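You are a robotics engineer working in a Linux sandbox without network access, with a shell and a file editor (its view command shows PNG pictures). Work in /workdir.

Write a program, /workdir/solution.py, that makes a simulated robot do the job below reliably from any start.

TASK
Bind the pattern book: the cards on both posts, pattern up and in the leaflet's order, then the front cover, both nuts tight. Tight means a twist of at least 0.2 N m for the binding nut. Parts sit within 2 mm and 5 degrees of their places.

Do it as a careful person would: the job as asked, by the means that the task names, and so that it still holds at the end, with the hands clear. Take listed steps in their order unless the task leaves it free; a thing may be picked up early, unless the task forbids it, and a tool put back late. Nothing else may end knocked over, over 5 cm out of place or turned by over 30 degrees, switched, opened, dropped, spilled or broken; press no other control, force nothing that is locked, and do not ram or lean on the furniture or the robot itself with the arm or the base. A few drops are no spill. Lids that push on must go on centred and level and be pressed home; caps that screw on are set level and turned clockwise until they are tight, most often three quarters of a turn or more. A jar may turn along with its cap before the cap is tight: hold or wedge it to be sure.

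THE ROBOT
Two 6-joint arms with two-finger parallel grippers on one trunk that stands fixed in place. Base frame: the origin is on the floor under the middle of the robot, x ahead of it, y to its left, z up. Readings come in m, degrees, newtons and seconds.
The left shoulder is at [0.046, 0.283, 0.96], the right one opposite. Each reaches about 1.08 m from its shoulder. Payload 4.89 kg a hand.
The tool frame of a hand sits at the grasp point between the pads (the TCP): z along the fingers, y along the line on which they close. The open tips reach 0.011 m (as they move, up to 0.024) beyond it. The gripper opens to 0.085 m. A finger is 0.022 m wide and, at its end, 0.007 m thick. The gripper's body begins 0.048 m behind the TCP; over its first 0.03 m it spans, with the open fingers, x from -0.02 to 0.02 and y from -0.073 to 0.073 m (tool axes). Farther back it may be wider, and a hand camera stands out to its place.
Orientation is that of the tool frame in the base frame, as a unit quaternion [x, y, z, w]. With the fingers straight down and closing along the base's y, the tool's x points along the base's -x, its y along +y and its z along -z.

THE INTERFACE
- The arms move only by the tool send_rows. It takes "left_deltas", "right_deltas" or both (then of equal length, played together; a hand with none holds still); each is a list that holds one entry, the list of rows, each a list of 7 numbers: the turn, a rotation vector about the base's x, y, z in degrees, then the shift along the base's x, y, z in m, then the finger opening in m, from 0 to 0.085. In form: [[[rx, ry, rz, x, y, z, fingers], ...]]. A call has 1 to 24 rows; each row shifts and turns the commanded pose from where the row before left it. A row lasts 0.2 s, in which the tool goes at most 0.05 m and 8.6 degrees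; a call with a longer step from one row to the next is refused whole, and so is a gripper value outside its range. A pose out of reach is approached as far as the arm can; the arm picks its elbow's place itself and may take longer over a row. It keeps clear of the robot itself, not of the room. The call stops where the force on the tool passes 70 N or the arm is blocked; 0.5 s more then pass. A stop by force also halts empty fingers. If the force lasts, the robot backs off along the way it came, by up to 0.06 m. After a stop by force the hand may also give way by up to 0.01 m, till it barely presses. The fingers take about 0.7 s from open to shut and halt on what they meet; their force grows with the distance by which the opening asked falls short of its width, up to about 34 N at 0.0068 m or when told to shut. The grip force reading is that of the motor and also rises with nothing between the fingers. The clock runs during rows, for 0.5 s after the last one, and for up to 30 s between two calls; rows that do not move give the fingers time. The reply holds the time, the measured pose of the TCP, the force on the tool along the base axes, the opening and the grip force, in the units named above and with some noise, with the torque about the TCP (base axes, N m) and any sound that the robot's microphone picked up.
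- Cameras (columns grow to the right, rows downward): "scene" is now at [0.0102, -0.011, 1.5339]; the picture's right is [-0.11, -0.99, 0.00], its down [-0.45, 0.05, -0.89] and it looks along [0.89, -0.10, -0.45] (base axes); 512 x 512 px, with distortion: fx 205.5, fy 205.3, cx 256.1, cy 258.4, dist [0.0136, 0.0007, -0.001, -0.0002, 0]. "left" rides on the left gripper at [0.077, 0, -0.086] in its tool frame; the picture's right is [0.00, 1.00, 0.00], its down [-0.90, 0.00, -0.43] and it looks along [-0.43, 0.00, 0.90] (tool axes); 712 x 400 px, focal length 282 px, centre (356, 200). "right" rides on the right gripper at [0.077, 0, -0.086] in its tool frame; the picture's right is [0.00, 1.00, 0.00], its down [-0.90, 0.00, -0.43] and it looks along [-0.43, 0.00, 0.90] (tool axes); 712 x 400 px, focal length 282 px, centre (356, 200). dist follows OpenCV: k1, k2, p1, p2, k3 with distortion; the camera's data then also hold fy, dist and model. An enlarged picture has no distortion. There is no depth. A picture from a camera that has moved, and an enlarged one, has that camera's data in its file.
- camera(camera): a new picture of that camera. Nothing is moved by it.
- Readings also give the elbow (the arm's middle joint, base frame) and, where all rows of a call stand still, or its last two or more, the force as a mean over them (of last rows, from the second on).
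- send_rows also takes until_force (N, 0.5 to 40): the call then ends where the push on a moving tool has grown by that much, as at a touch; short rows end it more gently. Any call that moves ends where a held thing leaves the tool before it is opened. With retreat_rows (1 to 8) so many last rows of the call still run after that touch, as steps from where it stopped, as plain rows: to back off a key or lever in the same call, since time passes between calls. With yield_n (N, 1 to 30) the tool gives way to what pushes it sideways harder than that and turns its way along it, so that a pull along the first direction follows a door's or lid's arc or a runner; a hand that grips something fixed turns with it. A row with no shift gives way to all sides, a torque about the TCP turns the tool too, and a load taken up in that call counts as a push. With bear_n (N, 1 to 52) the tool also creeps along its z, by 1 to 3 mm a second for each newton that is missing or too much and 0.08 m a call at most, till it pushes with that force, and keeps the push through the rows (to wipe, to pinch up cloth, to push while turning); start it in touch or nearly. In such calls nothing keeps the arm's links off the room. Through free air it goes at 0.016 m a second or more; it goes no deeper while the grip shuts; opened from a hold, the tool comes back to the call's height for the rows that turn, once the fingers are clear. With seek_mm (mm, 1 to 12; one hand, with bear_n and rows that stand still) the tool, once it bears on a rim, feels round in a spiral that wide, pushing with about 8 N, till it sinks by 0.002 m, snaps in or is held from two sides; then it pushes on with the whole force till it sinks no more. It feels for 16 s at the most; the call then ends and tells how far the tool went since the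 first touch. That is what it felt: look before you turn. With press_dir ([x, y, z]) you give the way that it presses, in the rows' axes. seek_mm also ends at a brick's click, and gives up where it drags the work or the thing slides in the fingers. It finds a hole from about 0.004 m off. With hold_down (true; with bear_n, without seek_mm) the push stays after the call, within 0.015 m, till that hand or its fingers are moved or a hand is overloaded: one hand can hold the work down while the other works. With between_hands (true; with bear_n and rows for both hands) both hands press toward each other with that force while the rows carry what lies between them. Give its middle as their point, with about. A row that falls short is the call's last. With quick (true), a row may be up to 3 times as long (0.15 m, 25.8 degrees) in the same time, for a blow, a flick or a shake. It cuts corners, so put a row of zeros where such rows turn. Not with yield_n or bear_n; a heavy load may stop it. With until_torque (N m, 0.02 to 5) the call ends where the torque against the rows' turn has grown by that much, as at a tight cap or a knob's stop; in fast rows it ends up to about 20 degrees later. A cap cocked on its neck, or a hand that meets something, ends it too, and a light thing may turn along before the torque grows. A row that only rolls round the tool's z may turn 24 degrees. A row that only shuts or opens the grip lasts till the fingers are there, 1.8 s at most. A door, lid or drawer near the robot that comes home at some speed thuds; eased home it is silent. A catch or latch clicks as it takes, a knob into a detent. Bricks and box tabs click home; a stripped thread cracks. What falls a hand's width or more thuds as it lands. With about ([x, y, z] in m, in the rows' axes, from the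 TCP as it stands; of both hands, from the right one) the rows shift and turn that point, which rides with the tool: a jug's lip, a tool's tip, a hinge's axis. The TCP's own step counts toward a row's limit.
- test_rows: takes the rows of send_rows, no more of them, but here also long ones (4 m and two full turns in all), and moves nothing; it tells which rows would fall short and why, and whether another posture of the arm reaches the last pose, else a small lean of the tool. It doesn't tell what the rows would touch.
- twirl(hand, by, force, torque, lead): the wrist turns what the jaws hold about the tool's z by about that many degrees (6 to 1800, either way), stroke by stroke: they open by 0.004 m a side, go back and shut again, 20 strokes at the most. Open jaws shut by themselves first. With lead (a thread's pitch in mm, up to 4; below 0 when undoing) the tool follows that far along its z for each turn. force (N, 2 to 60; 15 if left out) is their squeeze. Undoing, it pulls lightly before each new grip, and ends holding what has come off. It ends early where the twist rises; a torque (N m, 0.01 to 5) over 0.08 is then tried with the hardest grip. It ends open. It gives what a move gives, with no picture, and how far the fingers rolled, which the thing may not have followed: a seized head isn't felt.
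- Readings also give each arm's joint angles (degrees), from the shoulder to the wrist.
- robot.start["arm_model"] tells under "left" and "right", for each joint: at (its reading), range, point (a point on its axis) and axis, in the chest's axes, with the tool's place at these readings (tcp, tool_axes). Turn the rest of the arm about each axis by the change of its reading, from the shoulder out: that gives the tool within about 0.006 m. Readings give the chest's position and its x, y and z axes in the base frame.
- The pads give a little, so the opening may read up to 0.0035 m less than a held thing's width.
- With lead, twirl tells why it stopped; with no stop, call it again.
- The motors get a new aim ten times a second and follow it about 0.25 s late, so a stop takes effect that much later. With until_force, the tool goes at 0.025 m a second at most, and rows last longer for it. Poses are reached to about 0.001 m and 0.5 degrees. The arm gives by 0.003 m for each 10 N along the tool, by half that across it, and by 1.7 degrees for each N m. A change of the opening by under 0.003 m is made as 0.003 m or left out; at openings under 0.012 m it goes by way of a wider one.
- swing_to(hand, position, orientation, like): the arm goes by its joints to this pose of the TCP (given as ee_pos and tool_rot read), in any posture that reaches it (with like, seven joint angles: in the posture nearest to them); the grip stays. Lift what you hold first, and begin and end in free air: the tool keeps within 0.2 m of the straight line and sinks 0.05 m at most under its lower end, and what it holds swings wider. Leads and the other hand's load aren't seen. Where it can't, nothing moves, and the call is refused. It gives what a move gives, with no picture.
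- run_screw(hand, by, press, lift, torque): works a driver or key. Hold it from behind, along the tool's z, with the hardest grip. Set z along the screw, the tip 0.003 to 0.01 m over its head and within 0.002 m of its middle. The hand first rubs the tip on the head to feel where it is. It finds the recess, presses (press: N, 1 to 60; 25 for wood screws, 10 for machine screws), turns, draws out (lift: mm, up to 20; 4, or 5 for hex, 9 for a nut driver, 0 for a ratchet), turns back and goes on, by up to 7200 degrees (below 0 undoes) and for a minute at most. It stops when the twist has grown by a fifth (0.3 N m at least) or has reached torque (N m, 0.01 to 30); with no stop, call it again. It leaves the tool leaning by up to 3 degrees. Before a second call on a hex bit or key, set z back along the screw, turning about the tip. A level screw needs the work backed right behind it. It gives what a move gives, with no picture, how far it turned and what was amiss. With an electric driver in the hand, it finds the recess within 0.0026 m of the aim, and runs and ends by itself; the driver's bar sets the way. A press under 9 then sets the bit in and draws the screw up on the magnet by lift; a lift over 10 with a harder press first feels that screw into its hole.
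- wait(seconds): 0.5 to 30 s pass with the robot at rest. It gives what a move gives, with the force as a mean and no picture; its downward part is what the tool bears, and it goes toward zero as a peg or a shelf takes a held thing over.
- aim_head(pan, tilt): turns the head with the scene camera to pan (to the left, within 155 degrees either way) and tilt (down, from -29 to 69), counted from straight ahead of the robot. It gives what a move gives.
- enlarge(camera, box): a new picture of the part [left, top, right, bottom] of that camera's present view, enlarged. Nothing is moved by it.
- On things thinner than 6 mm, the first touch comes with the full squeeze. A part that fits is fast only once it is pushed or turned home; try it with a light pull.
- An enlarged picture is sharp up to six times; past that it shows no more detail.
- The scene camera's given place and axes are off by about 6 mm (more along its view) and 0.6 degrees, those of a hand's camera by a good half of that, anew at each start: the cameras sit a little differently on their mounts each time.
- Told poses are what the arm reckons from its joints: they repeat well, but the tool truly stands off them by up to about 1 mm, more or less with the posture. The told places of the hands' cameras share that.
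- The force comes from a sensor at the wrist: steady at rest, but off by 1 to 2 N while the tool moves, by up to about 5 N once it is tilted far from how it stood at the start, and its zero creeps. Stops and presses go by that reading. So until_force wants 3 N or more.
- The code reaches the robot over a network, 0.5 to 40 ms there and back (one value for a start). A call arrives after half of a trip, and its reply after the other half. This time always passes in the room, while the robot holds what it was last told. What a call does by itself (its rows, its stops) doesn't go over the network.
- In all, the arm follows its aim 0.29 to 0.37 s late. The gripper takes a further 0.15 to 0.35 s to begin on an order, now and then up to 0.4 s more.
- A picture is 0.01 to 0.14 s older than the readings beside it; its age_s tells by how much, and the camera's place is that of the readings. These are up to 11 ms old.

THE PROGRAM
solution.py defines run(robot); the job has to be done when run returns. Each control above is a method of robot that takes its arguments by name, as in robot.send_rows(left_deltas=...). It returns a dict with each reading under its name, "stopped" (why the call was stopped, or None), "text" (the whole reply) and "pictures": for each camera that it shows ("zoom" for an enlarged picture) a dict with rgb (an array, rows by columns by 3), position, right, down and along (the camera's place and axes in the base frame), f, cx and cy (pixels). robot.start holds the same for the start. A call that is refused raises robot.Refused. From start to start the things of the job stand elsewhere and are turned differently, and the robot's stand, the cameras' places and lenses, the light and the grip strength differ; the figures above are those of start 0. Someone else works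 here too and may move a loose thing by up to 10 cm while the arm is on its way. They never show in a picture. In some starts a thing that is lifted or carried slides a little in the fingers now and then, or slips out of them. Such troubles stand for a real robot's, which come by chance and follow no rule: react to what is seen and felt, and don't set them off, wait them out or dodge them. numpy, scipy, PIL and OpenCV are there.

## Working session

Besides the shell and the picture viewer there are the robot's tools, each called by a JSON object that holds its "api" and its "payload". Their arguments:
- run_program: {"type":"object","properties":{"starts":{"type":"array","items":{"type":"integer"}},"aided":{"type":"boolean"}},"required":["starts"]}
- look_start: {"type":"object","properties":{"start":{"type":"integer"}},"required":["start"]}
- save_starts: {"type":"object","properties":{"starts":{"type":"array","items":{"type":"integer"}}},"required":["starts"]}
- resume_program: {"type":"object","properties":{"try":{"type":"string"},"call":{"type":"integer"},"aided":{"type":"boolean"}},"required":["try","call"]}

Start 0 reads:
time: 0.0
left_ee_pos: [0.5622, 0.2325, 1.0019]
left_tool_rot: [0.0, 1.0, 0.0, 0.0]
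left_wrist_force: [0.0, 0.0, 0.0]
left_moment: [0.0, 0.0, 0.0]
left_finger_gap: 0.0852
left_grip_force: 0.1
left_joint angles: [6.0, 7.0, 0.0, 103.6, 110.6, 90.0, 6.0]
left_elbow: [0.1109, 0.4079, 1.382]
right_ee_pos: [0.518, -0.3552, 1.0978]
right_tool_rot: [0.0, 1.0, 0.0, 0.0]
right_wrist_force: [0.0, 0.0, 0.0]
right_moment: [0.0, 0.0, 0.0]
right_finger_gap: 0.0852
right_grip_force: 0.1
right_joint angles: [-8.8, -6.3, 0.0, 102.5, 96.2, 90.0, -8.8]
right_elbow: [0.015, -0.4058, 1.3817]
chest position: [-0.0, -0.0001, 0.96]
chest axes: [[1.0, 0.0, 0.0], [0.0, 1.0, 0.0], [0.0, 0.0, 1.0]]
head pan, tilt: [-6.6, 26.9]
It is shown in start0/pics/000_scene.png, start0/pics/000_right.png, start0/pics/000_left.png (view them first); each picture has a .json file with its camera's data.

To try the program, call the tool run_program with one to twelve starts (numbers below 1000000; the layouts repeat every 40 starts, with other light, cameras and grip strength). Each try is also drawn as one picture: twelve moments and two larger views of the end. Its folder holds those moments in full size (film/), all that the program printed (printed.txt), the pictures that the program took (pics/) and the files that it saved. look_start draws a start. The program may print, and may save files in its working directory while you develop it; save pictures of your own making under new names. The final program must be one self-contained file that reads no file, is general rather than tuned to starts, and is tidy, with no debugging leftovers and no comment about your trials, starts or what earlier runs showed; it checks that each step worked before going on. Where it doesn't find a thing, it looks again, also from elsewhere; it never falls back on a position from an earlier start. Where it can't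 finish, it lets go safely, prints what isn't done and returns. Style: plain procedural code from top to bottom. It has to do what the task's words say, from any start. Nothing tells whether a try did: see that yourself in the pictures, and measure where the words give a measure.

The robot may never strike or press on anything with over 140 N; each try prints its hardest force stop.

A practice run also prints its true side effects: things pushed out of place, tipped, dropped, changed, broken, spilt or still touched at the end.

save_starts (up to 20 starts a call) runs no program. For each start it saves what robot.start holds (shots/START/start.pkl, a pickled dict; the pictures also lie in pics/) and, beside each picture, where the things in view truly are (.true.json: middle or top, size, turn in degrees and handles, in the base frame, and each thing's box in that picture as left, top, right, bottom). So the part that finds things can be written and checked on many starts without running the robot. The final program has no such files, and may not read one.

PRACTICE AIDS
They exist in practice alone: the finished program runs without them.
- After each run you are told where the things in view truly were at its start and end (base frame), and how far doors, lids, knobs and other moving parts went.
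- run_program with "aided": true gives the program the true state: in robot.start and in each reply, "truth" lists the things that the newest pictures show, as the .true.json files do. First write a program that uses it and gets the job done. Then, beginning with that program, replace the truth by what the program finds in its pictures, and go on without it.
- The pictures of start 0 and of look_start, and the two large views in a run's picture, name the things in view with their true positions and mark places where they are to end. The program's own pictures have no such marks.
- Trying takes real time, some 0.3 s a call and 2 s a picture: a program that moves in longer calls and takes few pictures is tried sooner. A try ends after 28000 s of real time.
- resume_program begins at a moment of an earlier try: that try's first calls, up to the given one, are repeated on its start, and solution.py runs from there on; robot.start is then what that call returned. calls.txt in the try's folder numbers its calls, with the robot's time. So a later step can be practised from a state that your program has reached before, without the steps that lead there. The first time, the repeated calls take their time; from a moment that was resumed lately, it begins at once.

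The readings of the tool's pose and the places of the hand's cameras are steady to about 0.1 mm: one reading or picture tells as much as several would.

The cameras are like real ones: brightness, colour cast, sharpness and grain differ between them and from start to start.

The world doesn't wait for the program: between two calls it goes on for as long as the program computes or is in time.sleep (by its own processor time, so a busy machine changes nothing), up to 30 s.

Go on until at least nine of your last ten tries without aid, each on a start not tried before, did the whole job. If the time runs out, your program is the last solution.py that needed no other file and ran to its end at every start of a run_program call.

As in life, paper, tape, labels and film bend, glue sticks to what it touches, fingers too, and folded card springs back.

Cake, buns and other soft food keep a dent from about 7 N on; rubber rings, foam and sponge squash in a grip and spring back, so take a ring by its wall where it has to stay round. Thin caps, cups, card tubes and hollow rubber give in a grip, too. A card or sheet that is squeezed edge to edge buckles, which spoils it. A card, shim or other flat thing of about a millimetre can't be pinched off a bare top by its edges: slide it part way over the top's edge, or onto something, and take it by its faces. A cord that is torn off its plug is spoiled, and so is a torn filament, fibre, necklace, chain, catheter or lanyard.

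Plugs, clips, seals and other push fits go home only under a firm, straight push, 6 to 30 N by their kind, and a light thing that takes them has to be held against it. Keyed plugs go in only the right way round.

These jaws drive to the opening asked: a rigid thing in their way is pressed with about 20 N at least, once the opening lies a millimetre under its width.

```bash
cd /workdir; ls -laR . | head -50; cat start0/pics/*.json; nproc; python3 -V
```

```text
.:
total 16
drwxr-xr-x  4 agent agent 4096 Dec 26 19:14 .
drwxr-xr-x 22 root  root  4096 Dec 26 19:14 ..
drwxr-xr-x  2 agent agent 4096 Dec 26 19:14 pics
drwxr-xr-x  3 agent agent 4096 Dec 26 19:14 start0

./pics:
total 8
drwxr-xr-x 2 agent agent 4096 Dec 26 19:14 .
drwxr-xr-x 4 agent agent 4096 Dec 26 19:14 ..

./start0:
total 12
drwxr-xr-x 3 agent agent 4096 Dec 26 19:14 .
drwxr-xr-x 4 agent agent 4096 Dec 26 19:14 ..
drwxr-xr-x 2 agent agent 4096 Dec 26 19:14 pics

./start0/pics:
total 1148
drwxr-xr-x 2 agent agent   4096 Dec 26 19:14 .
drwxr-xr-x 3 agent agent   4096 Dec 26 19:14 ..
-rw-r--r-- 1 agent agent    195 Jan  1  1970 000_left.json
-rw-r--r-- 1 agent agent 413520 Jan  1  1970 000_left.png
-rw-r--r-- 1 agent agent    192 Jan  1  1970 000_right.json
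-rw-r--r-- 1 agent agent 419720 Jan  1  1970 000_right.png
-rw-r--r-- 1 agent agent    277 Jan  1  1970 000_scene.json
-rw-r--r-- 1 agent agent 317725 Jan  1  1970 000_scene.png
{"position": [0.4847, 0.2317, 1.0869], "right": [-0.0005, 1.0, 0.0005], "down": [0.9026, 0.0003, 0.4306], "along": [0.4306, 0.0006, -0.9026], "f": 282.3, "cx": 356.0, "cy": 200.0, "age_s": 0.114}{"position": [0.4409, -0.3542, 1.1838], "right": [-0.0001, 1.0, 0.0011], "down": [0.9028, -0.0003, 0.43], "along": [0.43, 0.001, -0.9028], "f": 282.3, "cx": 356.0, "cy": 200.0, "age_s": 0.115}{"position": [0.0102, -0.011, 1.5339], "right": [-0.1143, -0.9935, 0.0], "down": [-0.4497, 0.0517, -0.8917], "along": [0.8858, -0.1019, -0.4527], "f": 205.5, "cx": 256.1, "cy": 258.4, "fy": 205.3, "dist": [0.0136, 0.0007, -0.001, -0.0002, 0], "model": "radial", "age_s": 0.128}2
Python 3.13.15
```

View /workdir/start0/pics/000_scene.png

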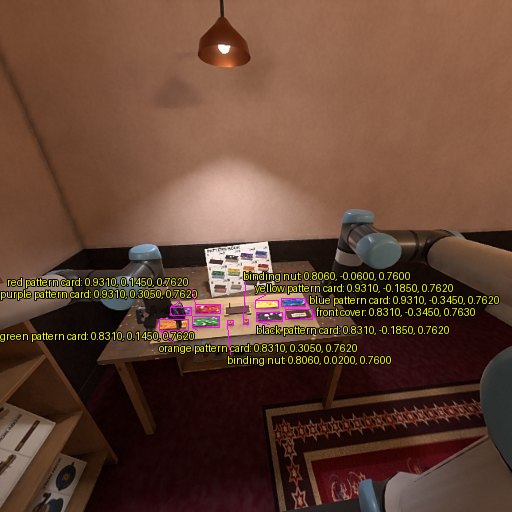

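View /workdir/start0/pics/000_right.png

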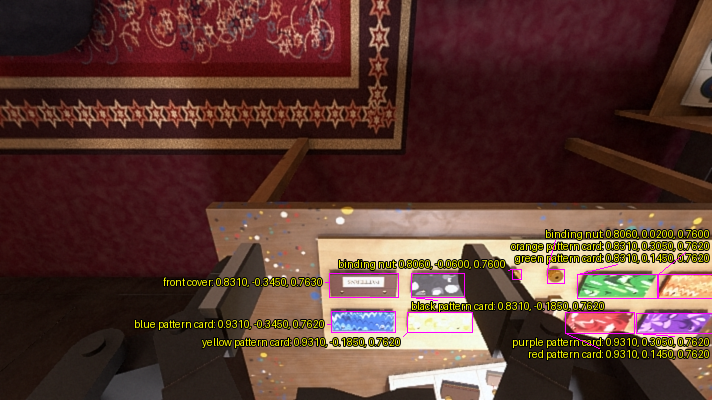

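View /workdir/start0/pics/000_left.png

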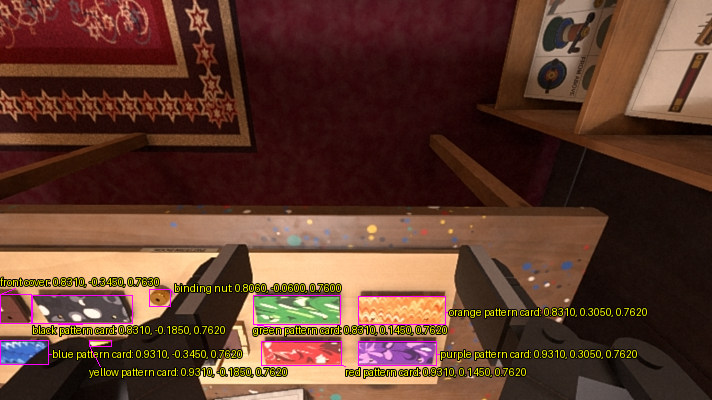

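{"api": "save_starts", "payload": {"starts": [0,1,2,3,4,5,6,7,8,9,10,11,12,13,14,15,16,17,18,19]}}

```text
shots/0: start.pkl, pics/000_scene.true.json, pics/000_right.true.json, pics/000_left.true.json
shots/1: start.pkl, pics/000_scene.true.json, pics/000_right.true.json, pics/000_left.true.json
shots/2: start.pkl, pics/000_scene.true.json, pics/000_right.true.json, pics/000_left.true.json
shots/3: start.pkl, pics/000_scene.true.json, pics/000_right.true.json, pics/000_left.true.json
shots/4: start.pkl, pics/000_scene.true.json, pics/000_right.true.json, pics/000_left.true.json
shots/5: start.pkl, pics/000_scene.true.json, pics/000_right.true.json, pics/000_left.true.json
shots/6: start.pkl, pics/000_scene.true.json, pics/000_right.true.json, pics/000_left.true.json
shots/7: start.pkl, pics/000_scene.true.json, pics/000_right.true.json, pics/000_left.true.json
shots/8: start.pkl, pics/000_scene.true.json, pics/000_right.true.json, pics/000_left.true.json
shots/9: start.pkl, pics/000_scene.true.json, pics/000_right.true.json, pics/000_left.true.json
shots/10: start.pkl, pics/000_scene.true.json, pics/000_right.true.json, pics/000_left.true.json
shots/11: start.pkl, pics/000_scene.true.json, pics/000_right.true.json, pics/000_left.true.json
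shots/12: start.pkl, pics/000_scene.true.json, pics/000_right.true.json, pics/000_left.true.json
shots/13: start.pkl, pics/000_scene.true.json, pics/000_right.true.json, pics/000_left.true.json
shots/14: start.pkl, pics/000_scene.true.json, pics/000_right.true.json, pics/000_left.true.json
shots/15: start.pkl, pics/000_scene.true.json, pics/000_right.true.json, pics/000_left.true.json
shots/16: start.pkl, pics/000_scene.true.json, pics/000_right.true.json, pics/000_left.true.json
shots/17: start.pkl, pics/000_scene.true.json, pics/000_right.true.json, pics/000_left.true.json
shots/18: start.pkl, pics/000_scene.true.json, pics/000_right.true.json, pics/000_left.true.json
shots/19: start.pkl, pics/000_scene.true.json, pics/000_right.true.json, pics/000_left.true.json
```

{"api": "look_start", "payload": {"start": 1}}

```text
time: 0.0
left_ee_pos: [0.5304, 0.2668, 1.0509]
left_tool_rot: [-0.001, 1.0, -0.001, -0.001]
left_wrist_force: [0.0, 0.0, 0.0]
left_moment: [0.0, 0.0, 0.0]
left_finger_gap: 0.085
left_grip_force: 0.0
left_joint angles: [2.3, -0.6, 0.0, 104.2, 103.5, 89.9, 2.4]
left_elbow: [0.055, 0.4132, 1.3849]
right_ee_pos: [0.5702, -0.2787, 1.0384]
right_tool_rot: [0.0, 1.0, 0.0, 0.0]
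right_wrist_force: [0.0, 0.0, 0.0]
right_moment: [0.0, 0.0, 0.0]
right_finger_gap: 0.085
right_grip_force: 0.0
right_joint angles: [0.8, 4.6, 0.0, 100.7, 105.3, 90.0, 0.8]
right_elbow: [0.0941, -0.4128, 1.3839]
chest position: [0.0001, 0.0002, 0.96]
chest axes: [[1.0, 0.0, 0.0], [0.0, 1.0, 0.0], [0.0, 0.0, 1.0]]
head pan, tilt: [4.2, 44.1]
pictures: runs/002_start1/pics/000_scene.png, runs/002_start1/pics/000_right.png, runs/002_start1/pics/000_left.png
```

{"api": "save_starts", "payload": {"starts": [20,21,22,23,24,25,26,27,28,29,30,31,32,33,34,35,36,37,38,39]}}

```text
shots/20: start.pkl, pics/000_scene.true.json, pics/000_right.true.json, pics/000_left.true.json
shots/21: start.pkl, pics/000_scene.true.json, pics/000_right.true.json, pics/000_left.true.json
shots/22: start.pkl, pics/000_scene.true.json, pics/000_right.true.json, pics/000_left.true.json
shots/23: start.pkl, pics/000_scene.true.json, pics/000_right.true.json, pics/000_left.true.json
shots/24: start.pkl, pics/000_scene.true.json, pics/000_right.true.json, pics/000_left.true.json
shots/25: start.pkl, pics/000_scene.true.json, pics/000_right.true.json, pics/000_left.true.json
shots/26: start.pkl, pics/000_scene.true.json, pics/000_right.true.json, pics/000_left.true.json
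shots/27: start.pkl, pics/000_scene.true.json, pics/000_right.true.json, pics/000_left.true.json
shots/28: start.pkl, pics/000_scene.true.json, pics/000_right.true.json, pics/000_left.true.json
shots/29: start.pkl, pics/000_scene.true.json, pics/000_right.true.json, pics/000_left.true.json
shots/30: start.pkl, pics/000_scene.true.json, pics/000_right.true.json, pics/000_left.true.json
shots/31: start.pkl, pics/000_scene.true.json, pics/000_right.true.json, pics/000_left.true.json
shots/32: start.pkl, pics/000_scene.true.json, pics/000_right.true.json, pics/000_left.true.json
shots/33: start.pkl, pics/000_scene.true.json, pics/000_right.true.json, pics/000_left.true.json
shots/34: start.pkl, pics/000_scene.true.json, pics/000_right.true.json, pics/000_left.true.json
shots/35: start.pkl, pics/000_scene.true.json, pics/000_right.true.json, pics/000_left.true.json
shots/36: start.pkl, pics/000_scene.true.json, pics/000_right.true.json, pics/000_left.true.json
shots/37: start.pkl, pics/000_scene.true.json, pics/000_right.true.json, pics/000_left.true.json
shots/38: start.pkl, pics/000_scene.true.json, pics/000_right.true.json, pics/000_left.true.json
shots/39: start.pkl, pics/000_scene.true.json, pics/000_right.true.json, pics/000_left.true.json
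```

```bash
cd /workdir; cat shots/0/pics/000_scene.true.json; echo; ls shots/0/pics; python3 -c "
import pickle
s=pickle.load(open('shots/0/start.pkl','rb'))
for k,v in s.items():
    if k=='pictures':
        for c,p in v.items(): print(c,{a:(b if a!='rgb' else b.shape) for a,b in p.items()})
    else: print(k,v)
"
```

```text
{"time_s": 0.0, "things": [{"name": "black pattern card", "centre": [0.831, -0.185, 0.762], "size": [0.13, 0.056, 0.003], "yaw": -90.0, "tilt": 0, "foot_top_z": [0.761, 0.764], "box": [256, 312, 282, 321]}, {"name": "purple pattern card", "centre": [0.931, 0.305, 0.762], "size": [0.13, 0.056, 0.003], "yaw": -90.0, "tilt": 0, "foot_top_z": [0.761, 0.764], "box": [170, 307, 191, 315]}, {"name": "blue pattern card", "centre": [0.931, -0.345, 0.762], "size": [0.13, 0.056, 0.003], "yaw": -90.0, "tilt": 0, "foot_top_z": [0.761, 0.764], "box": [281, 298, 305, 306]}, {"name": "green pattern card", "centre": [0.831, 0.145, 0.762], "size": [0.13, 0.056, 0.003], "yaw": -90.0, "tilt": 0, "foot_top_z": [0.761, 0.764], "box": [192, 316, 219, 327]}, {"name": "yellow pattern card", "centre": [0.931, -0.185, 0.762], "size": [0.13, 0.056, 0.003], "yaw": -90.0, "tilt": 0, "foot_top_z": [0.761, 0.764], "box": [255, 300, 278, 308]}, {"name": "orange pattern card", "centre": [0.831, 0.305, 0.762], "size": [0.13, 0.056, 0.003], "yaw": -90.0, "tilt": 0, "foot_top_z": [0.761, 0.764], "box": [159, 319, 188, 330]}, {"name": "red pattern card", "centre": [0.931, 0.145, 0.762], "size": [0.13, 0.056, 0.003], "yaw": -90.0, "tilt": 0, "foot_top_z": [0.761, 0.764], "box": [195, 304, 220, 313]}, {"name": "front cover", "centre": [0.831, -0.345, 0.763], "size": [0.13, 0.056, 0.004], "yaw": -90.0, "tilt": 0, "foot_top_z": [0.761, 0.765], "box": [285, 309, 312, 319]}, {"name": "binding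 nut", "centre": [0.806, 0.02, 0.76], "size": [0.026, 0.026, 0.015], "yaw": -90.0, "tilt": 0, "foot_top_z": [0.753, 0.768], "box": [227, 320, 233, 325]}, {"name": "binding nut", "centre": [0.806, -0.06, 0.76], "size": [0.026, 0.026, 0.015], "yaw": -90.0, "tilt": 0, "foot_top_z": [0.753, 0.768], "box": [243, 319, 248, 324]}]}
000_left.json
000_left.png
000_left.true.json
000_right.json
000_right.png
000_right.true.json
000_scene.json
000_scene.png
000_scene.true.json
stopped None
text time: 0.0
left_ee_pos: [0.5622, 0.2325, 1.0019]
left_tool_rot: [0.0, 1.0, 0.0, 0.0]
left_wrist_force: [0.0, 0.0, 0.0]
left_moment: [0.0, 0.0, 0.0]
left_finger_gap: 0.0852
left_grip_force: 0.1
left_joint angles: [6.0, 7.0, 0.0, 103.6, 110.6, 90.0, 6.0]
left_elbow: [0.1109, 0.4079, 1.382]
right_ee_pos: [0.518, -0.3552, 1.0978]
right_tool_rot: [0.0, 1.0, 0.0, 0.0]
right_wrist_force: [0.0, 0.0, 0.0]
right_moment: [0.0, 0.0, 0.0]
right_finger_gap: 0.0852
right_grip_force: 0.1
right_joint angles: [-8.8, -6.3, 0.0, 102.5, 96.2, 90.0, -8.8]
right_elbow: [0.015, -0.4058, 1.3817]
chest position: [-0.0, -0.0001, 0.96]
chest axes: [[1.0, 0.0, 0.0], [0.0, 1.0, 0.0], [0.0, 0.0, 1.0]]
head pan, tilt: [-6.6, 26.9]
time 0.0
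left_ee_pos [0.5622, 0.2325, 1.0019]
left_tool_rot [0.0, 1.0, 0.0, 0.0]
left_wrist_force [0.0, 0.0, 0.0]
left_moment [0.0, 0.0, 0.0]
left_finger_gap 0.0852
left_grip_force 0.1
left_joint angles [6.0, 7.0, 0.0, 103.6, 110.6, 90.0, 6.0]
left_elbow [0.1109, 0.4079, 1.382]
right_ee_pos [0.518, -0.3552, 1.0978]
right_tool_rot [0.0, 1.0, 0.0, 0.0]
right_wrist_force [0.0, 0.0, 0.0]
right_moment [0.0, 0.0, 0.0]
right_finger_gap 0.0852
right_grip_force 0.1
right_joint angles [-8.8, -6.3, 0.0, 102.5, 96.2, 90.0, -8.8]
right_elbow [0.015, -0.4058, 1.3817]
chest position [-0.0, -0.0001, 0.96]
chest axes [[1.0, 0.0, 0.0], [0.0, 1.0, 0.0], [0.0, 0.0, 1.0]]
head pan, tilt [-6.6, 26.9]
scene {'position': array([ 0.0102, -0.011 ,  1.5339]), 'right': array([-0.1143, -0.9935,  0.    ]), 'down': array([-0.4497,  0.0517, -0.8917]), 'along': array([ 0.8858, -0.1019, -0.4527]), 'f': 205.5, 'cx': 256.1, 'cy': 258.4, 'fy': 205.3, 'dist': array([ 0.0136,  0.0007, -0.001 , -0.0002,  0.    ]), 'model': 'radial', 'age_s': 0.128, 'rgb': (512, 512, 3)}
right {'position': array([ 0.4409, -0.3542,  1.1838]), 'right': array([-1.0e-04,  1.0e+00,  1.1e-03]), 'down': array([ 9.028e-01, -3.000e-04,  4.300e-01]), 'along': array([ 0.43  ,  0.001 , -0.9028]), 'f': 282.3, 'cx': 356.0, 'cy': 200.0, 'age_s': 0.115, 'rgb': (400, 712, 3)}
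left {'position': array([0.4847, 0.2317, 1.0869]), 'right': array([-5.e-04,  1.e+00,  5.e-04]), 'down': array([9.026e-01, 3.000e-04, 4.306e-01]), 'along': array([ 4.306e-01,  6.000e-04, -9.026e-01]), 'f': 282.3, 'cx': 356.0, 'cy': 200.0, 'age_s': 0.114, 'rgb': (400, 712, 3)}
arm_model {'left': {'at': [6.0, 7.02, 0.0, 103.57, 110.59, 89.98, 6.01], 'range': [[-170.0, 170.0], [-95.0, 112.0], [0.0, 0.0], [2.0, 164.0], [-66.0, 273.0], [-170.0, 170.0], [-175.0, 175.0]], 'point': [[0.06, 0.42, 0.0], [0.0456, 0.2828, 0.0], [0.0456, 0.2828, 0.0], [0.1109, 0.4076, 0.4218], [0.4759, 0.3693, 0.2839], [0.4626, 0.243, 0.2839], [0.5621, 0.2325, 0.1839]], 'axis': [[0.0, 0.0, -1.0], [0.1045, 0.9945, 0.0], [0.0, 0.0, 0.0], [0.1045, 0.9945, 0.0], [-0.1045, -0.9945, 0.0], [0.9945, -0.1045, 0.0], [0.0001, 0.0003, 1.0]], 'slides': [False, False, False, False, False, False, False], 'tcp': [0.5621, 0.2324, 0.0419], 'tool_axes': [[-1.0, -0.0003, 0.0001], [-0.0003, 1.0, -0.0003], [-0.0001, -0.0003, -1.0]]}, 'right': {'at': [-8.79, -6.32, 0.0, 102.54, 96.19, 90.01, -8.78], 'range': [[-170.0, 170.0], [-95.0, 112.0], [0.0, 0.0], [2.0, 164.0], [-66.0, 273.0], [-170.0, 170.0], [-175.0, 175.0]], 'point': [[0.06, -0.42, 0.0], [0.0811, -0.2836, 0.0], [0.0811, -0.2836, 0.0], [0.0148, -0.4059, 0.4224], [0.3999, -0.4655, 0.38], [0.4193, -0.34, 0.38], [0.5181, -0.3553, 0.2799]], 'axis': [[0.0, 0.0, 1.0], [0.1528, 0.9883, 0.0], [0.0, 0.0, 0.0], [0.1528, 0.9883, 0.0], [-0.1528, -0.9883, 0.0], [-0.9883, 0.1528, 0.0005], [-0.0005, 0.0, -1.0]], 'slides': [False, False, False, False, False, False, False], 'tcp': [0.518, -0.3553, 0.1379], 'tool_axes': [[-1.0, 0.0003, 0.0005], [0.0003, 1.0, 0.0], [-0.0005, 0.0, -1.0]]}}
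```

View /workdir/runs/002_start1/pics/000_scene.png

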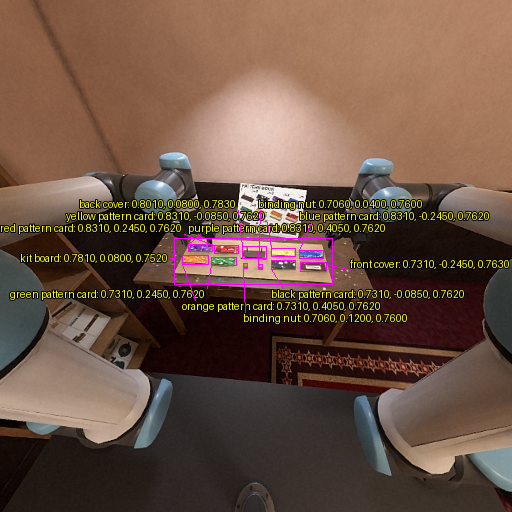

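```bash
cd /workdir; python3 -c "
import json,glob
for s in range(40):
    T={}
    for c in ['scene','left','right']:
        for t in json.load(open(f'shots/{s}/pics/000_{c}.true.json'))['things']:
            T[(t['name'],tuple(t['centre']))]=t
    print(s,' | '.join(f\"{k[0].replace(' pattern card','')} {k[1][0]:.3f},{k[1][1]:.3f},{k[1][2]:.3f} y{t['yaw']:.0f} t{t['tilt']}\" for k,t in sorted(T.items())))
    if s==1:
        for t in T.values(): print('   ',t)
"
```

```text
0 binding nut 0.806,-0.060,0.760 y-90 t0 | binding nut 0.806,0.020,0.760 y-90 t0 | black 0.831,-0.185,0.762 y-90 t0 | blue 0.931,-0.345,0.762 y-90 t0 | front cover 0.831,-0.345,0.763 y-90 t0 | green 0.831,0.145,0.762 y-90 t0 | orange 0.831,0.305,0.762 y-90 t0 | purple 0.931,0.305,0.762 y-90 t0 | red 0.931,0.145,0.762 y-90 t0 | yellow 0.931,-0.185,0.762 y-90 t0
1 back cover 0.801,0.080,0.783 y-90 t0 | binding nut 0.706,0.040,0.760 y-90 t0 | binding nut 0.706,0.120,0.760 y-90 t0 | black 0.731,-0.085,0.762 y-90 t0 | blue 0.831,-0.245,0.762 y-90 t0 | front cover 0.731,-0.245,0.763 y-90 t0 | green 0.731,0.245,0.762 y-90 t0 | kit board 0.781,0.080,0.752 y-90 t0 | orange 0.731,0.405,0.762 y-90 t0 | purple 0.831,0.405,0.762 y-90 t0 | red 0.831,0.245,0.762 y-90 t0 | yellow 0.831,-0.085,0.762 y-90 t0
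    {'name': 'black pattern card', 'centre': [0.731, -0.085, 0.762], 'size': [0.13, 0.056, 0.003], 'yaw': -90.0, 'tilt': 0, 'foot_top_z': [0.761, 0.764], 'box': [438, 222, 531, 254]}
    {'name': 'purple pattern card', 'centre': [0.831, 0.405, 0.762], 'size': [0.13, 0.056, 0.003], 'yaw': -90.0, 'tilt': 0, 'foot_top_z': [0.761, 0.764]}
    {'name': 'blue pattern card', 'centre': [0.831, -0.245, 0.762], 'size': [0.13, 0.056, 0.003], 'yaw': -90.0, 'tilt': 0, 'foot_top_z': [0.761, 0.764], 'box': [337, 275, 417, 302]}
    {'name': 'green pattern card', 'centre': [0.731, 0.245, 0.762], 'size': [0.13, 0.056, 0.003], 'yaw': -90.0, 'tilt': 0, 'foot_top_z': [0.761, 0.764], 'box': [649, 221, 712, 254]}
    {'name': 'yellow pattern card', 'centre': [0.831, -0.085, 0.762], 'size': [0.13, 0.056, 0.003], 'yaw': -90.0, 'tilt': 0, 'foot_top_z': [0.761, 0.764], 'box': [431, 275, 515, 302]}
    {'name': 'orange pattern card', 'centre': [0.731, 0.405, 0.762], 'size': [0.13, 0.056, 0.003], 'yaw': -90.0, 'tilt': 0, 'foot_top_z': [0.761, 0.764]}
    {'name': 'red pattern card', 'centre': [0.831, 0.245, 0.762], 'size': [0.13, 0.056, 0.003], 'yaw': -90.0, 'tilt': 0, 'foot_top_z': [0.761, 0.764], 'box': [623, 275, 712, 302]}
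    {'name': 'front cover', 'centre': [0.731, -0.245, 0.763], 'size': [0.13, 0.056, 0.004], 'yaw': -90.0, 'tilt': 0, 'foot_top_z': [0.761, 0.765], 'box': [335, 222, 423, 254]}
    {'name': 'binding nut', 'centre': [0.706, 0.12, 0.76], 'size': [0.026, 0.026, 0.015], 'yaw': -90.0, 'tilt': 0, 'foot_top_z': [0.753, 0.768], 'box': [614, 215, 637, 233]}
    {'name': 'binding nut', 'centre': [0.706, 0.04, 0.76], 'size': [0.026, 0.026, 0.015], 'yaw': -90.0, 'tilt': 0, 'foot_top_z': [0.753, 0.768], 'box': [560, 215, 582, 233]}
    {'name': 'kit board', 'centre': [0.781, 0.08, 0.752], 'size': [0.82, 0.3, 0.024], 'yaw': -90.0, 'tilt': 0, 'foot_top_z': [0.74, 0.764], 'box': [320, 171, 712, 326]}
    {'name': 'back cover', 'centre': [0.801, 0.08, 0.783], 'size': [0.13, 0.056, 0.044], 'yaw': -90.0, 'tilt': 0, 'foot_top_z': [0.761, 0.805], 'box': [532, 260, 625, 302]}
2 back cover 0.801,0.180,0.783 y-90 t0 | binding nut 0.706,0.140,0.760 y-90 t0 | binding nut 0.715,0.221,0.760 y-105 t0 | black 0.731,0.015,0.762 y-90 t0 | blue 0.831,-0.145,0.762 y-90 t0 | front cover 0.731,-0.145,0.763 y-90 t0 | green 0.731,0.345,0.762 y-90 t0 | kit board 0.781,0.180,0.752 y-90 t0 | orange 0.731,0.505,0.762 y-90 t0 | purple 0.831,0.505,0.762 y-90 t0 | red 0.831,0.345,0.762 y-90 t0 | yellow 0.831,0.015,0.762 y-90 t0
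3 binding nut 0.812,0.133,0.760 y-117 t0 | binding nut 0.823,0.032,0.760 y-13 t0 | black 0.831,-0.085,0.762 y-90 t0 | blue 0.931,-0.245,0.762 y-90 t0 | front cover 0.831,-0.245,0.763 y-90 t0 | green 0.831,0.245,0.762 y-90 t0 | kit board 0.881,0.080,0.752 y-90 t0 | orange 0.831,0.405,0.762 y-90 t0 | purple 0.931,0.405,0.762 y-90 t0 | red 0.931,0.245,0.762 y-90 t0 | yellow 0.931,-0.085,0.762 y-90 t0
4 back cover 0.801,0.130,0.783 y-90 t0 | binding nut 0.706,0.170,0.760 y-90 t0 | binding nut 0.716,0.097,0.760 y-73 t0 | black 0.731,-0.035,0.762 y-90 t0 | blue 0.831,-0.195,0.762 y-90 t0 | front cover 0.731,-0.195,0.763 y-90 t0 | green 0.731,0.295,0.762 y-90 t0 | kit board 0.781,0.130,0.752 y-90 t0 | orange 0.731,0.455,0.762 y-90 t0 | purple 0.831,0.455,0.762 y-90 t0 | red 0.831,0.295,0.762 y-90 t0 | yellow 0.831,-0.035,0.762 y-90 t0
5 back cover 0.801,0.130,0.783 y-90 t0 | binding nut 0.706,0.090,0.760 y-90 t0 | binding nut 0.713,0.186,0.760 y-90 t0 | black 0.731,-0.035,0.762 y-90 t0 | blue 0.831,-0.195,0.762 y-90 t0 | front cover 0.731,-0.195,0.763 y-90 t0 | green 0.731,0.295,0.762 y-90 t0 | kit board 0.781,0.130,0.752 y-90 t0 | orange 0.731,0.455,0.762 y-90 t0 | purple 0.831,0.455,0.762 y-90 t0 | red 0.831,0.295,0.762 y-90 t0 | yellow 0.831,-0.035,0.762 y-90 t0
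6 binding nut 0.698,0.047,0.760 y17 t0 | binding nut 0.703,-0.030,0.760 y-105 t0 | black 0.731,-0.135,0.762 y-90 t0 | blue 0.831,-0.295,0.762 y-90 t0 | front cover 0.731,-0.295,0.763 y-90 t0 | green 0.731,0.195,0.762 y-90 t0 | orange 0.731,0.355,0.762 y-90 t0 | purple 0.831,0.355,0.762 y-90 t0 | red 0.831,0.195,0.762 y-90 t0 | yellow 0.831,-0.135,0.762 y-90 t0
7 binding nut 0.756,-0.010,0.760 y-90 t0 | binding nut 0.756,0.070,0.760 y-90 t0 | black 0.781,-0.135,0.762 y-90 t0 | blue 0.881,-0.295,0.762 y-90 t0 | front cover 0.781,-0.295,0.763 y-90 t0 | green 0.781,0.195,0.762 y-90 t0 | orange 0.781,0.355,0.762 y-90 t0 | purple 0.881,0.355,0.762 y-90 t0 | red 0.881,0.195,0.762 y-90 t0 | yellow 0.881,-0.135,0.762 y-90 t0
8 binding nut 0.806,0.120,0.760 y-90 t0 | binding nut 0.823,0.032,0.760 y-151 t0 | black 0.831,-0.085,0.762 y-90 t0 | blue 0.931,-0.245,0.762 y-90 t0 | front cover 0.831,-0.245,0.763 y-90 t0 | green 0.831,0.245,0.762 y-90 t0 | leaflet 0.360,0.949,1.373 y0 t0 | orange 0.831,0.405,0.762 y-90 t0 | purple 0.931,0.405,0.762 y-90 t0 | red 0.931,0.245,0.762 y-90 t0 | yellow 0.931,-0.085,0.762 y-90 t0
9 back cover 0.801,0.180,0.783 y-90 t0 | binding nut 0.694,0.129,0.760 y76 t0 | binding nut 0.706,0.220,0.760 y-90 t0 | black 0.731,0.015,0.762 y-90 t0 | blue 0.831,-0.145,0.762 y-90 t0 | front cover 0.731,-0.145,0.763 y-90 t0 | green 0.731,0.345,0.762 y-90 t0 | kit board 0.781,0.180,0.752 y-90 t0 | orange 0.731,0.505,0.762 y-90 t0 | purple 0.831,0.505,0.762 y-90 t0 | red 0.831,0.345,0.762 y-90 t0 | yellow 0.831,0.015,0.762 y-90 t0
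10 back cover 0.801,0.180,0.783 y-90 t0 | binding nut 0.706,0.140,0.760 y-90 t0 | binding nut 0.706,0.220,0.760 y-90 t0 | black 0.731,0.015,0.762 y-90 t0 | blue 0.831,-0.145,0.762 y-90 t0 | front cover 0.731,-0.145,0.763 y-90 t0 | green 0.731,0.345,0.762 y-90 t0 | kit board 0.781,0.180,0.752 y-90 t0 | orange 0.731,0.505,0.762 y-90 t0 | purple 0.831,0.505,0.762 y-90 t0 | red 0.831,0.345,0.762 y-90 t0 | yellow 0.831,0.015,0.762 y-90 t0
11 back cover 0.901,0.030,0.783 y-90 t0 | binding nut 0.794,0.051,0.760 y-70 t0 | binding nut 0.806,-0.010,0.760 y-90 t0 | black 0.831,-0.135,0.762 y-90 t0 | blue 0.931,-0.295,0.762 y-90 t0 | front cover 0.831,-0.295,0.763 y-90 t0 | green 0.831,0.195,0.762 y-90 t0 | kit board 0.881,0.030,0.752 y-90 t0 | orange 0.831,0.355,0.762 y-90 t0 | purple 0.931,0.355,0.762 y-90 t0 | red 0.931,0.195,0.762 y-90 t0 | yellow 0.931,-0.135,0.762 y-90 t0
12 back cover 0.801,0.130,0.783 y-90 t0 | binding nut 0.699,0.161,0.760 y-36 t0 | binding nut 0.706,0.090,0.760 y-90 t0 | black 0.731,-0.035,0.762 y-90 t0 | blue 0.831,-0.195,0.762 y-90 t0 | front cover 0.731,-0.195,0.763 y-90 t0 | green 0.731,0.295,0.762 y-90 t0 | kit board 0.781,0.130,0.752 y-90 t0 | orange 0.731,0.455,0.762 y-90 t0 | purple 0.831,0.455,0.762 y-90 t0 | red 0.831,0.295,0.762 y-90 t0 | yellow 0.831,-0.035,0.762 y-90 t0
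13 back cover 0.851,0.030,0.783 y-90 t0 | binding nut 0.741,0.055,0.760 y-13 t0 | binding nut 0.756,-0.010,0.760 y-90 t0 | black 0.781,-0.135,0.762 y-90 t0 | blue 0.881,-0.295,0.762 y-90 t0 | front cover 0.781,-0.295,0.763 y-90 t0 | green 0.781,0.195,0.762 y-90 t0 | kit board 0.831,0.030,0.752 y-90 t0 | orange 0.781,0.355,0.762 y-90 t0 | purple 0.881,0.355,0.762 y-90 t0 | red 0.881,0.195,0.762 y-90 t0 | yellow 0.881,-0.135,0.762 y-90 t0
14 binding nut 0.802,-0.029,0.760 y7 t0 | binding nut 0.806,0.070,0.760 y-90 t0 | black 0.831,-0.135,0.762 y-90 t0 | blue 0.931,-0.295,0.762 y-90 t0 | front cover 0.831,-0.295,0.763 y-90 t0 | green 0.831,0.195,0.762 y-90 t0 | orange 0.831,0.355,0.762 y-90 t0 | purple 0.931,0.355,0.762 y-90 t0 | red 0.931,0.195,0.762 y-90 t0 | yellow 0.931,-0.135,0.762 y-90 t0
15 back cover 0.901,0.130,0.783 y-90 t0 | binding nut 0.806,0.170,0.760 y-90 t0 | binding nut 0.814,0.100,0.760 y89 t0 | black 0.831,-0.035,0.762 y-90 t0 | blue 0.931,-0.195,0.762 y-90 t0 | front cover 0.831,-0.195,0.763 y-90 t0 | green 0.831,0.295,0.762 y-90 t0 | kit board 0.881,0.130,0.752 y-90 t0 | orange 0.831,0.455,0.762 y-90 t0 | purple 0.931,0.455,0.762 y-90 t0 | red 0.931,0.295,0.762 y-90 t0 | yellow 0.931,-0.035,0.762 y-90 t0
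16 back cover 0.801,0.130,0.783 y-90 t0 | binding nut 0.695,0.076,0.760 y175 t0 | binding nut 0.706,0.170,0.760 y-90 t0 | black 0.731,-0.035,0.762 y-90 t0 | blue 0.831,-0.195,0.762 y-90 t0 | front cover 0.731,-0.195,0.763 y-90 t0 | green 0.731,0.295,0.762 y-90 t0 | kit board 0.781,0.130,0.752 y-90 t0 | orange 0.731,0.455,0.762 y-90 t0 | purple 0.831,0.455,0.762 y-90 t0 | red 0.831,0.295,0.762 y-90 t0 | yellow 0.831,-0.035,0.762 y-90 t0
17 back cover 0.801,0.080,0.783 y-90 t0 | binding nut 0.706,0.040,0.760 y-90 t0 | binding nut 0.706,0.120,0.760 y-90 t0 | black 0.731,-0.085,0.762 y-90 t0 | blue 0.831,-0.245,0.762 y-90 t0 | front cover 0.731,-0.245,0.763 y-90 t0 | green 0.731,0.245,0.762 y-90 t0 | kit board 0.781,0.080,0.752 y-90 t0 | orange 0.731,0.405,0.762 y-90 t0 | purple 0.831,0.405,0.762 y-90 t0 | red 0.831,0.245,0.762 y-90 t0 | yellow 0.831,-0.085,0.762 y-90 t0
18 binding nut 0.806,0.120,0.760 y-90 t0 | binding nut 0.825,0.033,0.760 y-177 t0 | black 0.831,-0.085,0.762 y-90 t0 | blue 0.931,-0.245,0.762 y-90 t0 | front cover 0.831,-0.245,0.763 y-90 t0 | green 0.831,0.245,0.762 y-90 t0 | orange 0.831,0.405,0.762 y-90 t0 | purple 0.931,0.405,0.762 y-90 t0 | red 0.931,0.245,0.762 y-90 t0 | yellow 0.931,-0.085,0.762 y-90 t0
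19 binding nut 0.788,0.225,0.760 y19 t0 | binding nut 0.791,0.129,0.760 y-54 t0 | black 0.831,0.015,0.762 y-90 t0 | blue 0.931,-0.145,0.762 y-90 t0 | front cover 0.831,-0.145,0.763 y-90 t0 | green 0.831,0.345,0.762 y-90 t0 | orange 0.831,0.505,0.762 y-90 t0 | purple 0.931,0.505,0.762 y-90 t0 | red 0.931,0.345,0.762 y-90 t0 | yellow 0.931,0.015,0.762 y-90 t0
20 back cover 0.801,0.030,0.783 y-90 t0 | binding nut 0.706,-0.010,0.760 y-90 t0 | binding nut 0.726,0.080,0.760 y109 t0 | black 0.731,-0.135,0.762 y-90 t0 | blue 0.831,-0.295,0.762 y-90 t0 | front cover 0.731,-0.295,0.763 y-90 t0 | green 0.731,0.195,0.762 y-90 t0 | kit board 0.781,0.030,0.752 y-90 t0 | orange 0.731,0.355,0.762 y-90 t0 | purple 0.831,0.355,0.762 y-90 t0 | red 0.831,0.195,0.762 y-90 t0 | yellow 0.831,-0.135,0.762 y-90 t0
21 back cover 0.901,-0.020,0.783 y-90 t0 | binding nut 0.806,-0.060,0.760 y-90 t0 | binding nut 0.806,0.020,0.760 y-90 t0 | black 0.831,-0.185,0.762 y-90 t0 | blue 0.931,-0.345,0.762 y-90 t0 | front cover 0.831,-0.345,0.763 y-90 t0 | green 0.831,0.145,0.762 y-90 t0 | kit board 0.881,-0.020,0.752 y-90 t0 | orange 0.831,0.305,0.762 y-90 t0 | purple 0.931,0.305,0.762 y-90 t0 | red 0.931,0.145,0.762 y-90 t0 | yellow 0.931,-0.185,0.762 y-90 t0
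22 back cover 0.801,0.080,0.783 y-90 t0 | binding nut 0.706,0.040,0.760 y-90 t0 | binding nut 0.706,0.120,0.760 y-90 t0 | black 0.731,-0.085,0.762 y-90 t0 | blue 0.831,-0.245,0.762 y-90 t0 | front cover 0.731,-0.245,0.763 y-90 t0 | green 0.731,0.245,0.762 y-90 t0 | kit board 0.781,0.080,0.752 y-90 t0 | orange 0.731,0.405,0.762 y-90 t0 | purple 0.831,0.405,0.762 y-90 t0 | red 0.831,0.245,0.762 y-90 t0 | yellow 0.831,-0.085,0.762 y-90 t0
23 binding nut 0.806,0.090,0.760 y-90 t0 | binding nut 0.806,0.170,0.760 y-90 t0 | black 0.831,-0.035,0.762 y-90 t0 | blue 0.931,-0.195,0.762 y-90 t0 | front cover 0.831,-0.195,0.763 y-90 t0 | green 0.831,0.295,0.762 y-90 t0 | orange 0.831,0.455,0.762 y-90 t0 | purple 0.931,0.455,0.762 y-90 t0 | red 0.931,0.295,0.762 y-90 t0 | yellow 0.931,-0.035,0.762 y-90 t0
24 back cover 0.851,0.180,0.783 y-90 t0 | binding nut 0.756,0.140,0.760 y-90 t0 | binding nut 0.758,0.207,0.760 y38 t0 | black 0.781,0.015,0.762 y-90 t0 | blue 0.881,-0.145,0.762 y-90 t0 | front cover 0.781,-0.145,0.763 y-90 t0 | green 0.781,0.345,0.762 y-90 t0 | kit board 0.831,0.180,0.752 y-90 t0 | orange 0.781,0.505,0.762 y-90 t0 | purple 0.881,0.505,0.762 y-90 t0 | red 0.881,0.345,0.762 y-90 t0 | yellow 0.881,0.015,0.762 y-90 t0
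25 back cover 0.801,0.080,0.783 y-90 t0 | binding nut 0.706,0.040,0.760 y-90 t0 | binding nut 0.725,0.111,0.760 y5 t0 | black 0.731,-0.085,0.762 y-90 t0 | blue 0.831,-0.245,0.762 y-90 t0 | front cover 0.731,-0.245,0.763 y-90 t0 | green 0.731,0.245,0.762 y-90 t0 | kit board 0.781,0.080,0.752 y-90 t0 | orange 0.731,0.405,0.762 y-90 t0 | purple 0.831,0.405,0.762 y-90 t0 | red 0.831,0.245,0.762 y-90 t0 | yellow 0.831,-0.085,0.762 y-90 t0
26 binding nut 0.814,0.133,0.760 y95 t0 | black 0.831,-0.085,0.762 y-90 t0 | blue 0.931,-0.245,0.762 y-90 t0 | front cover 0.831,-0.245,0.763 y-90 t0 | green 0.831,0.245,0.762 y-90 t0 | orange 0.831,0.405,0.762 y-90 t0 | purple 0.931,0.405,0.762 y-90 t0 | red 0.931,0.245,0.762 y-90 t0 | yellow 0.931,-0.085,0.762 y-90 t0
27 back cover 0.851,0.180,0.783 y-90 t0 | binding nut 0.756,0.140,0.760 y-90 t0 | binding nut 0.756,0.220,0.760 y-90 t0 | black 0.781,0.015,0.762 y-90 t0 | blue 0.881,-0.145,0.762 y-90 t0 | front cover 0.781,-0.145,0.763 y-90 t0 | green 0.781,0.345,0.762 y-90 t0 | kit board 0.831,0.180,0.752 y-90 t0 | orange 0.781,0.505,0.762 y-90 t0 | purple 0.881,0.505,0.762 y-90 t0 | red 0.881,0.345,0.762 y-90 t0 | yellow 0.881,0.015,0.762 y-90 t0
28 back cover 0.801,0.030,0.783 y-90 t0 | binding nut 0.691,0.057,0.760 y-117 t0 | binding nut 0.706,-0.010,0.760 y-90 t0 | black 0.731,-0.135,0.762 y-90 t0 | blue 0.831,-0.295,0.762 y-90 t0 | front cover 0.731,-0.295,0.763 y-90 t0 | green 0.731,0.195,0.762 y-90 t0 | kit board 0.781,0.030,0.752 y-90 t0 | orange 0.731,0.355,0.762 y-90 t0 | purple 0.831,0.355,0.762 y-90 t0 | red 0.831,0.195,0.762 y-90 t0 | yellow 0.831,-0.135,0.762 y-90 t0
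29 binding nut 0.791,-0.062,0.760 y-141 t0 | binding nut 0.806,0.020,0.760 y-90 t0 | black 0.831,-0.185,0.762 y-90 t0 | blue 0.931,-0.345,0.762 y-90 t0 | front cover 0.831,-0.345,0.763 y-90 t0 | green 0.831,0.145,0.762 y-90 t0 | orange 0.831,0.305,0.762 y-90 t0 | purple 0.931,0.305,0.762 y-90 t0 | red 0.931,0.145,0.762 y-90 t0 | yellow 0.931,-0.185,0.762 y-90 t0
30 back cover 0.901,0.130,0.783 y-90 t0 | binding nut 0.806,0.170,0.760 y-90 t0 | binding nut 0.815,0.081,0.760 y-132 t0 | black 0.831,-0.035,0.762 y-90 t0 | blue 0.931,-0.195,0.762 y-90 t0 | front cover 0.831,-0.195,0.763 y-90 t0 | green 0.831,0.295,0.762 y-90 t0 | kit board 0.881,0.130,0.752 y-90 t0 | orange 0.831,0.455,0.762 y-90 t0 | purple 0.931,0.455,0.762 y-90 t0 | red 0.931,0.295,0.762 y-90 t0 | yellow 0.931,-0.035,0.762 y-90 t0
31 binding nut 0.794,-0.046,0.760 y-166 t0 | binding nut 0.806,0.020,0.760 y-90 t0 | black 0.831,-0.185,0.762 y-90 t0 | blue 0.931,-0.345,0.762 y-90 t0 | front cover 0.831,-0.345,0.763 y-90 t0 | green 0.831,0.145,0.762 y-90 t0 | orange 0.831,0.305,0.762 y-90 t0 | purple 0.931,0.305,0.762 y-90 t0 | red 0.931,0.145,0.762 y-90 t0 | yellow 0.931,-0.185,0.762 y-90 t0
32 binding nut 0.756,0.140,0.760 y-90 t0 | binding nut 0.756,0.220,0.760 y-90 t0 | black 0.781,0.015,0.762 y-90 t0 | blue 0.881,-0.145,0.762 y-90 t0 | front cover 0.781,-0.145,0.763 y-90 t0 | green 0.781,0.345,0.762 y-90 t0 | orange 0.781,0.505,0.762 y-90 t0 | purple 0.881,0.505,0.762 y-90 t0 | red 0.881,0.345,0.762 y-90 t0 | yellow 0.881,0.015,0.762 y-90 t0
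33 back cover 0.851,0.030,0.783 y-90 t0 | binding nut 0.756,-0.010,0.760 y-90 t0 | binding nut 0.766,0.088,0.760 y-32 t0 | black 0.781,-0.135,0.762 y-90 t0 | blue 0.881,-0.295,0.762 y-90 t0 | front cover 0.781,-0.295,0.763 y-90 t0 | green 0.781,0.195,0.762 y-90 t0 | kit board 0.831,0.030,0.752 y-90 t0 | orange 0.781,0.355,0.762 y-90 t0 | purple 0.881,0.355,0.762 y-90 t0 | red 0.881,0.195,0.762 y-90 t0 | yellow 0.881,-0.135,0.762 y-90 t0
34 back cover 0.801,0.130,0.783 y-90 t0 | binding nut 0.706,0.170,0.760 y-90 t0 | binding nut 0.715,0.110,0.760 y-14 t0 | black 0.731,-0.035,0.762 y-90 t0 | blue 0.831,-0.195,0.762 y-90 t0 | front cover 0.731,-0.195,0.763 y-90 t0 | green 0.731,0.295,0.762 y-90 t0 | kit board 0.781,0.130,0.752 y-90 t0 | orange 0.731,0.455,0.762 y-90 t0 | purple 0.831,0.455,0.762 y-90 t0 | red 0.831,0.295,0.762 y-90 t0 | yellow 0.831,-0.035,0.762 y-90 t0
35 back cover 0.801,0.080,0.783 y-90 t0 | binding nut 0.694,0.043,0.760 y85 t0 | binding nut 0.706,0.120,0.760 y-90 t0 | black 0.731,-0.085,0.762 y-90 t0 | blue 0.831,-0.245,0.762 y-90 t0 | front cover 0.731,-0.245,0.763 y-90 t0 | green 0.731,0.245,0.762 y-90 t0 | kit board 0.781,0.080,0.752 y-90 t0 | orange 0.731,0.405,0.762 y-90 t0 | purple 0.831,0.405,0.762 y-90 t0 | red 0.831,0.245,0.762 y-90 t0 | yellow 0.831,-0.085,0.762 y-90 t0
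36 back cover 0.801,-0.020,0.783 y-90 t0 | binding nut 0.703,0.001,0.760 y-90 t0 | binding nut 0.706,-0.060,0.760 y-90 t0 | black 0.731,-0.185,0.762 y-90 t0 | blue 0.831,-0.345,0.762 y-90 t0 | front cover 0.731,-0.345,0.763 y-90 t0 | green 0.731,0.145,0.762 y-90 t0 | kit board 0.781,-0.020,0.752 y-90 t0 | orange 0.731,0.305,0.762 y-90 t0 | purple 0.831,0.305,0.762 y-90 t0 | red 0.831,0.145,0.762 y-90 t0 | yellow 0.831,-0.185,0.762 y-90 t0
37 back cover 0.851,0.080,0.783 y-90 t0 | binding nut 0.743,0.022,0.760 y-73 t0 | binding nut 0.756,0.120,0.760 y-90 t0 | black 0.781,-0.085,0.762 y-90 t0 | blue 0.881,-0.245,0.762 y-90 t0 | front cover 0.781,-0.245,0.763 y-90 t0 | green 0.781,0.245,0.762 y-90 t0 | kit board 0.831,0.080,0.752 y-90 t0 | orange 0.781,0.405,0.762 y-90 t0 | purple 0.881,0.405,0.762 y-90 t0 | red 0.881,0.245,0.762 y-90 t0 | yellow 0.881,-0.085,0.762 y-90 t0
38 back cover 0.901,0.080,0.783 y-90 t0 | binding nut 0.795,0.058,0.760 y-88 t0 | binding nut 0.806,0.120,0.760 y-90 t0 | black 0.831,-0.085,0.762 y-90 t0 | blue 0.931,-0.245,0.762 y-90 t0 | front cover 0.831,-0.245,0.763 y-90 t0 | green 0.831,0.245,0.762 y-90 t0 | kit board 0.881,0.080,0.752 y-90 t0 | orange 0.831,0.405,0.762 y-90 t0 | purple 0.931,0.405,0.762 y-90 t0 | red 0.931,0.245,0.762 y-90 t0 | yellow 0.931,-0.085,0.762 y-90 t0
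39 binding nut 0.806,0.040,0.760 y-90 t0 | binding nut 0.806,0.120,0.760 y-90 t0 | black 0.831,-0.085,0.762 y-90 t0 | blue 0.931,-0.245,0.762 y-90 t0 | front cover 0.831,-0.245,0.763 y-90 t0 | green 0.831,0.245,0.762 y-90 t0 | orange 0.831,0.405,0.762 y-90 t0 | purple 0.931,0.405,0.762 y-90 t0 | red 0.931,0.245,0.762 y-90 t0 | yellow 0.931,-0.085,0.762 y-90 t0
```

```bash
cd /workdir; cat > solution.py <<'EOF'
import numpy as np, pickle
from PIL import Image
def run(robot):
    r = robot.enlarge(camera="scene", box=[230,175,316,261])
    print(r["text"], r.keys(), r["pictures"].keys(), {k:(v if k!='rgb' else v.shape) for k,v in r["pictures"]["zoom"].items()})
    r = robot.enlarge(camera="scene", box=[165,175,345,300])
    print({k:(v if k!='rgb' else v.shape) for k,v in r["pictures"]["zoom"].items()})
    r = robot.swing_to(hand="left", position=[0.78,0.08,0.87], orientation=[0,1,0,0])
    print(r["text"])
    r = robot.camera(camera="left")
    print(r["text"])
    r = robot.enlarge(camera="left", box=[256,100,456,260])
    print({k:(v if k!='rgb' else v.shape) for k,v in r["pictures"]["zoom"].items()})
    r = robot.send_rows(left_deltas=[[[0,0,0,0,0.04,0,0.085]]*5])
    print(r["text"], r["pictures"].keys())
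    r = robot.camera(camera="left")
    r = robot.swing_to(hand="right", position=[0.76,-0.2,0.83], orientation=[0,1,0,0])
    r = robot.camera(camera="right")
EOF
```

```text
(no output)
```

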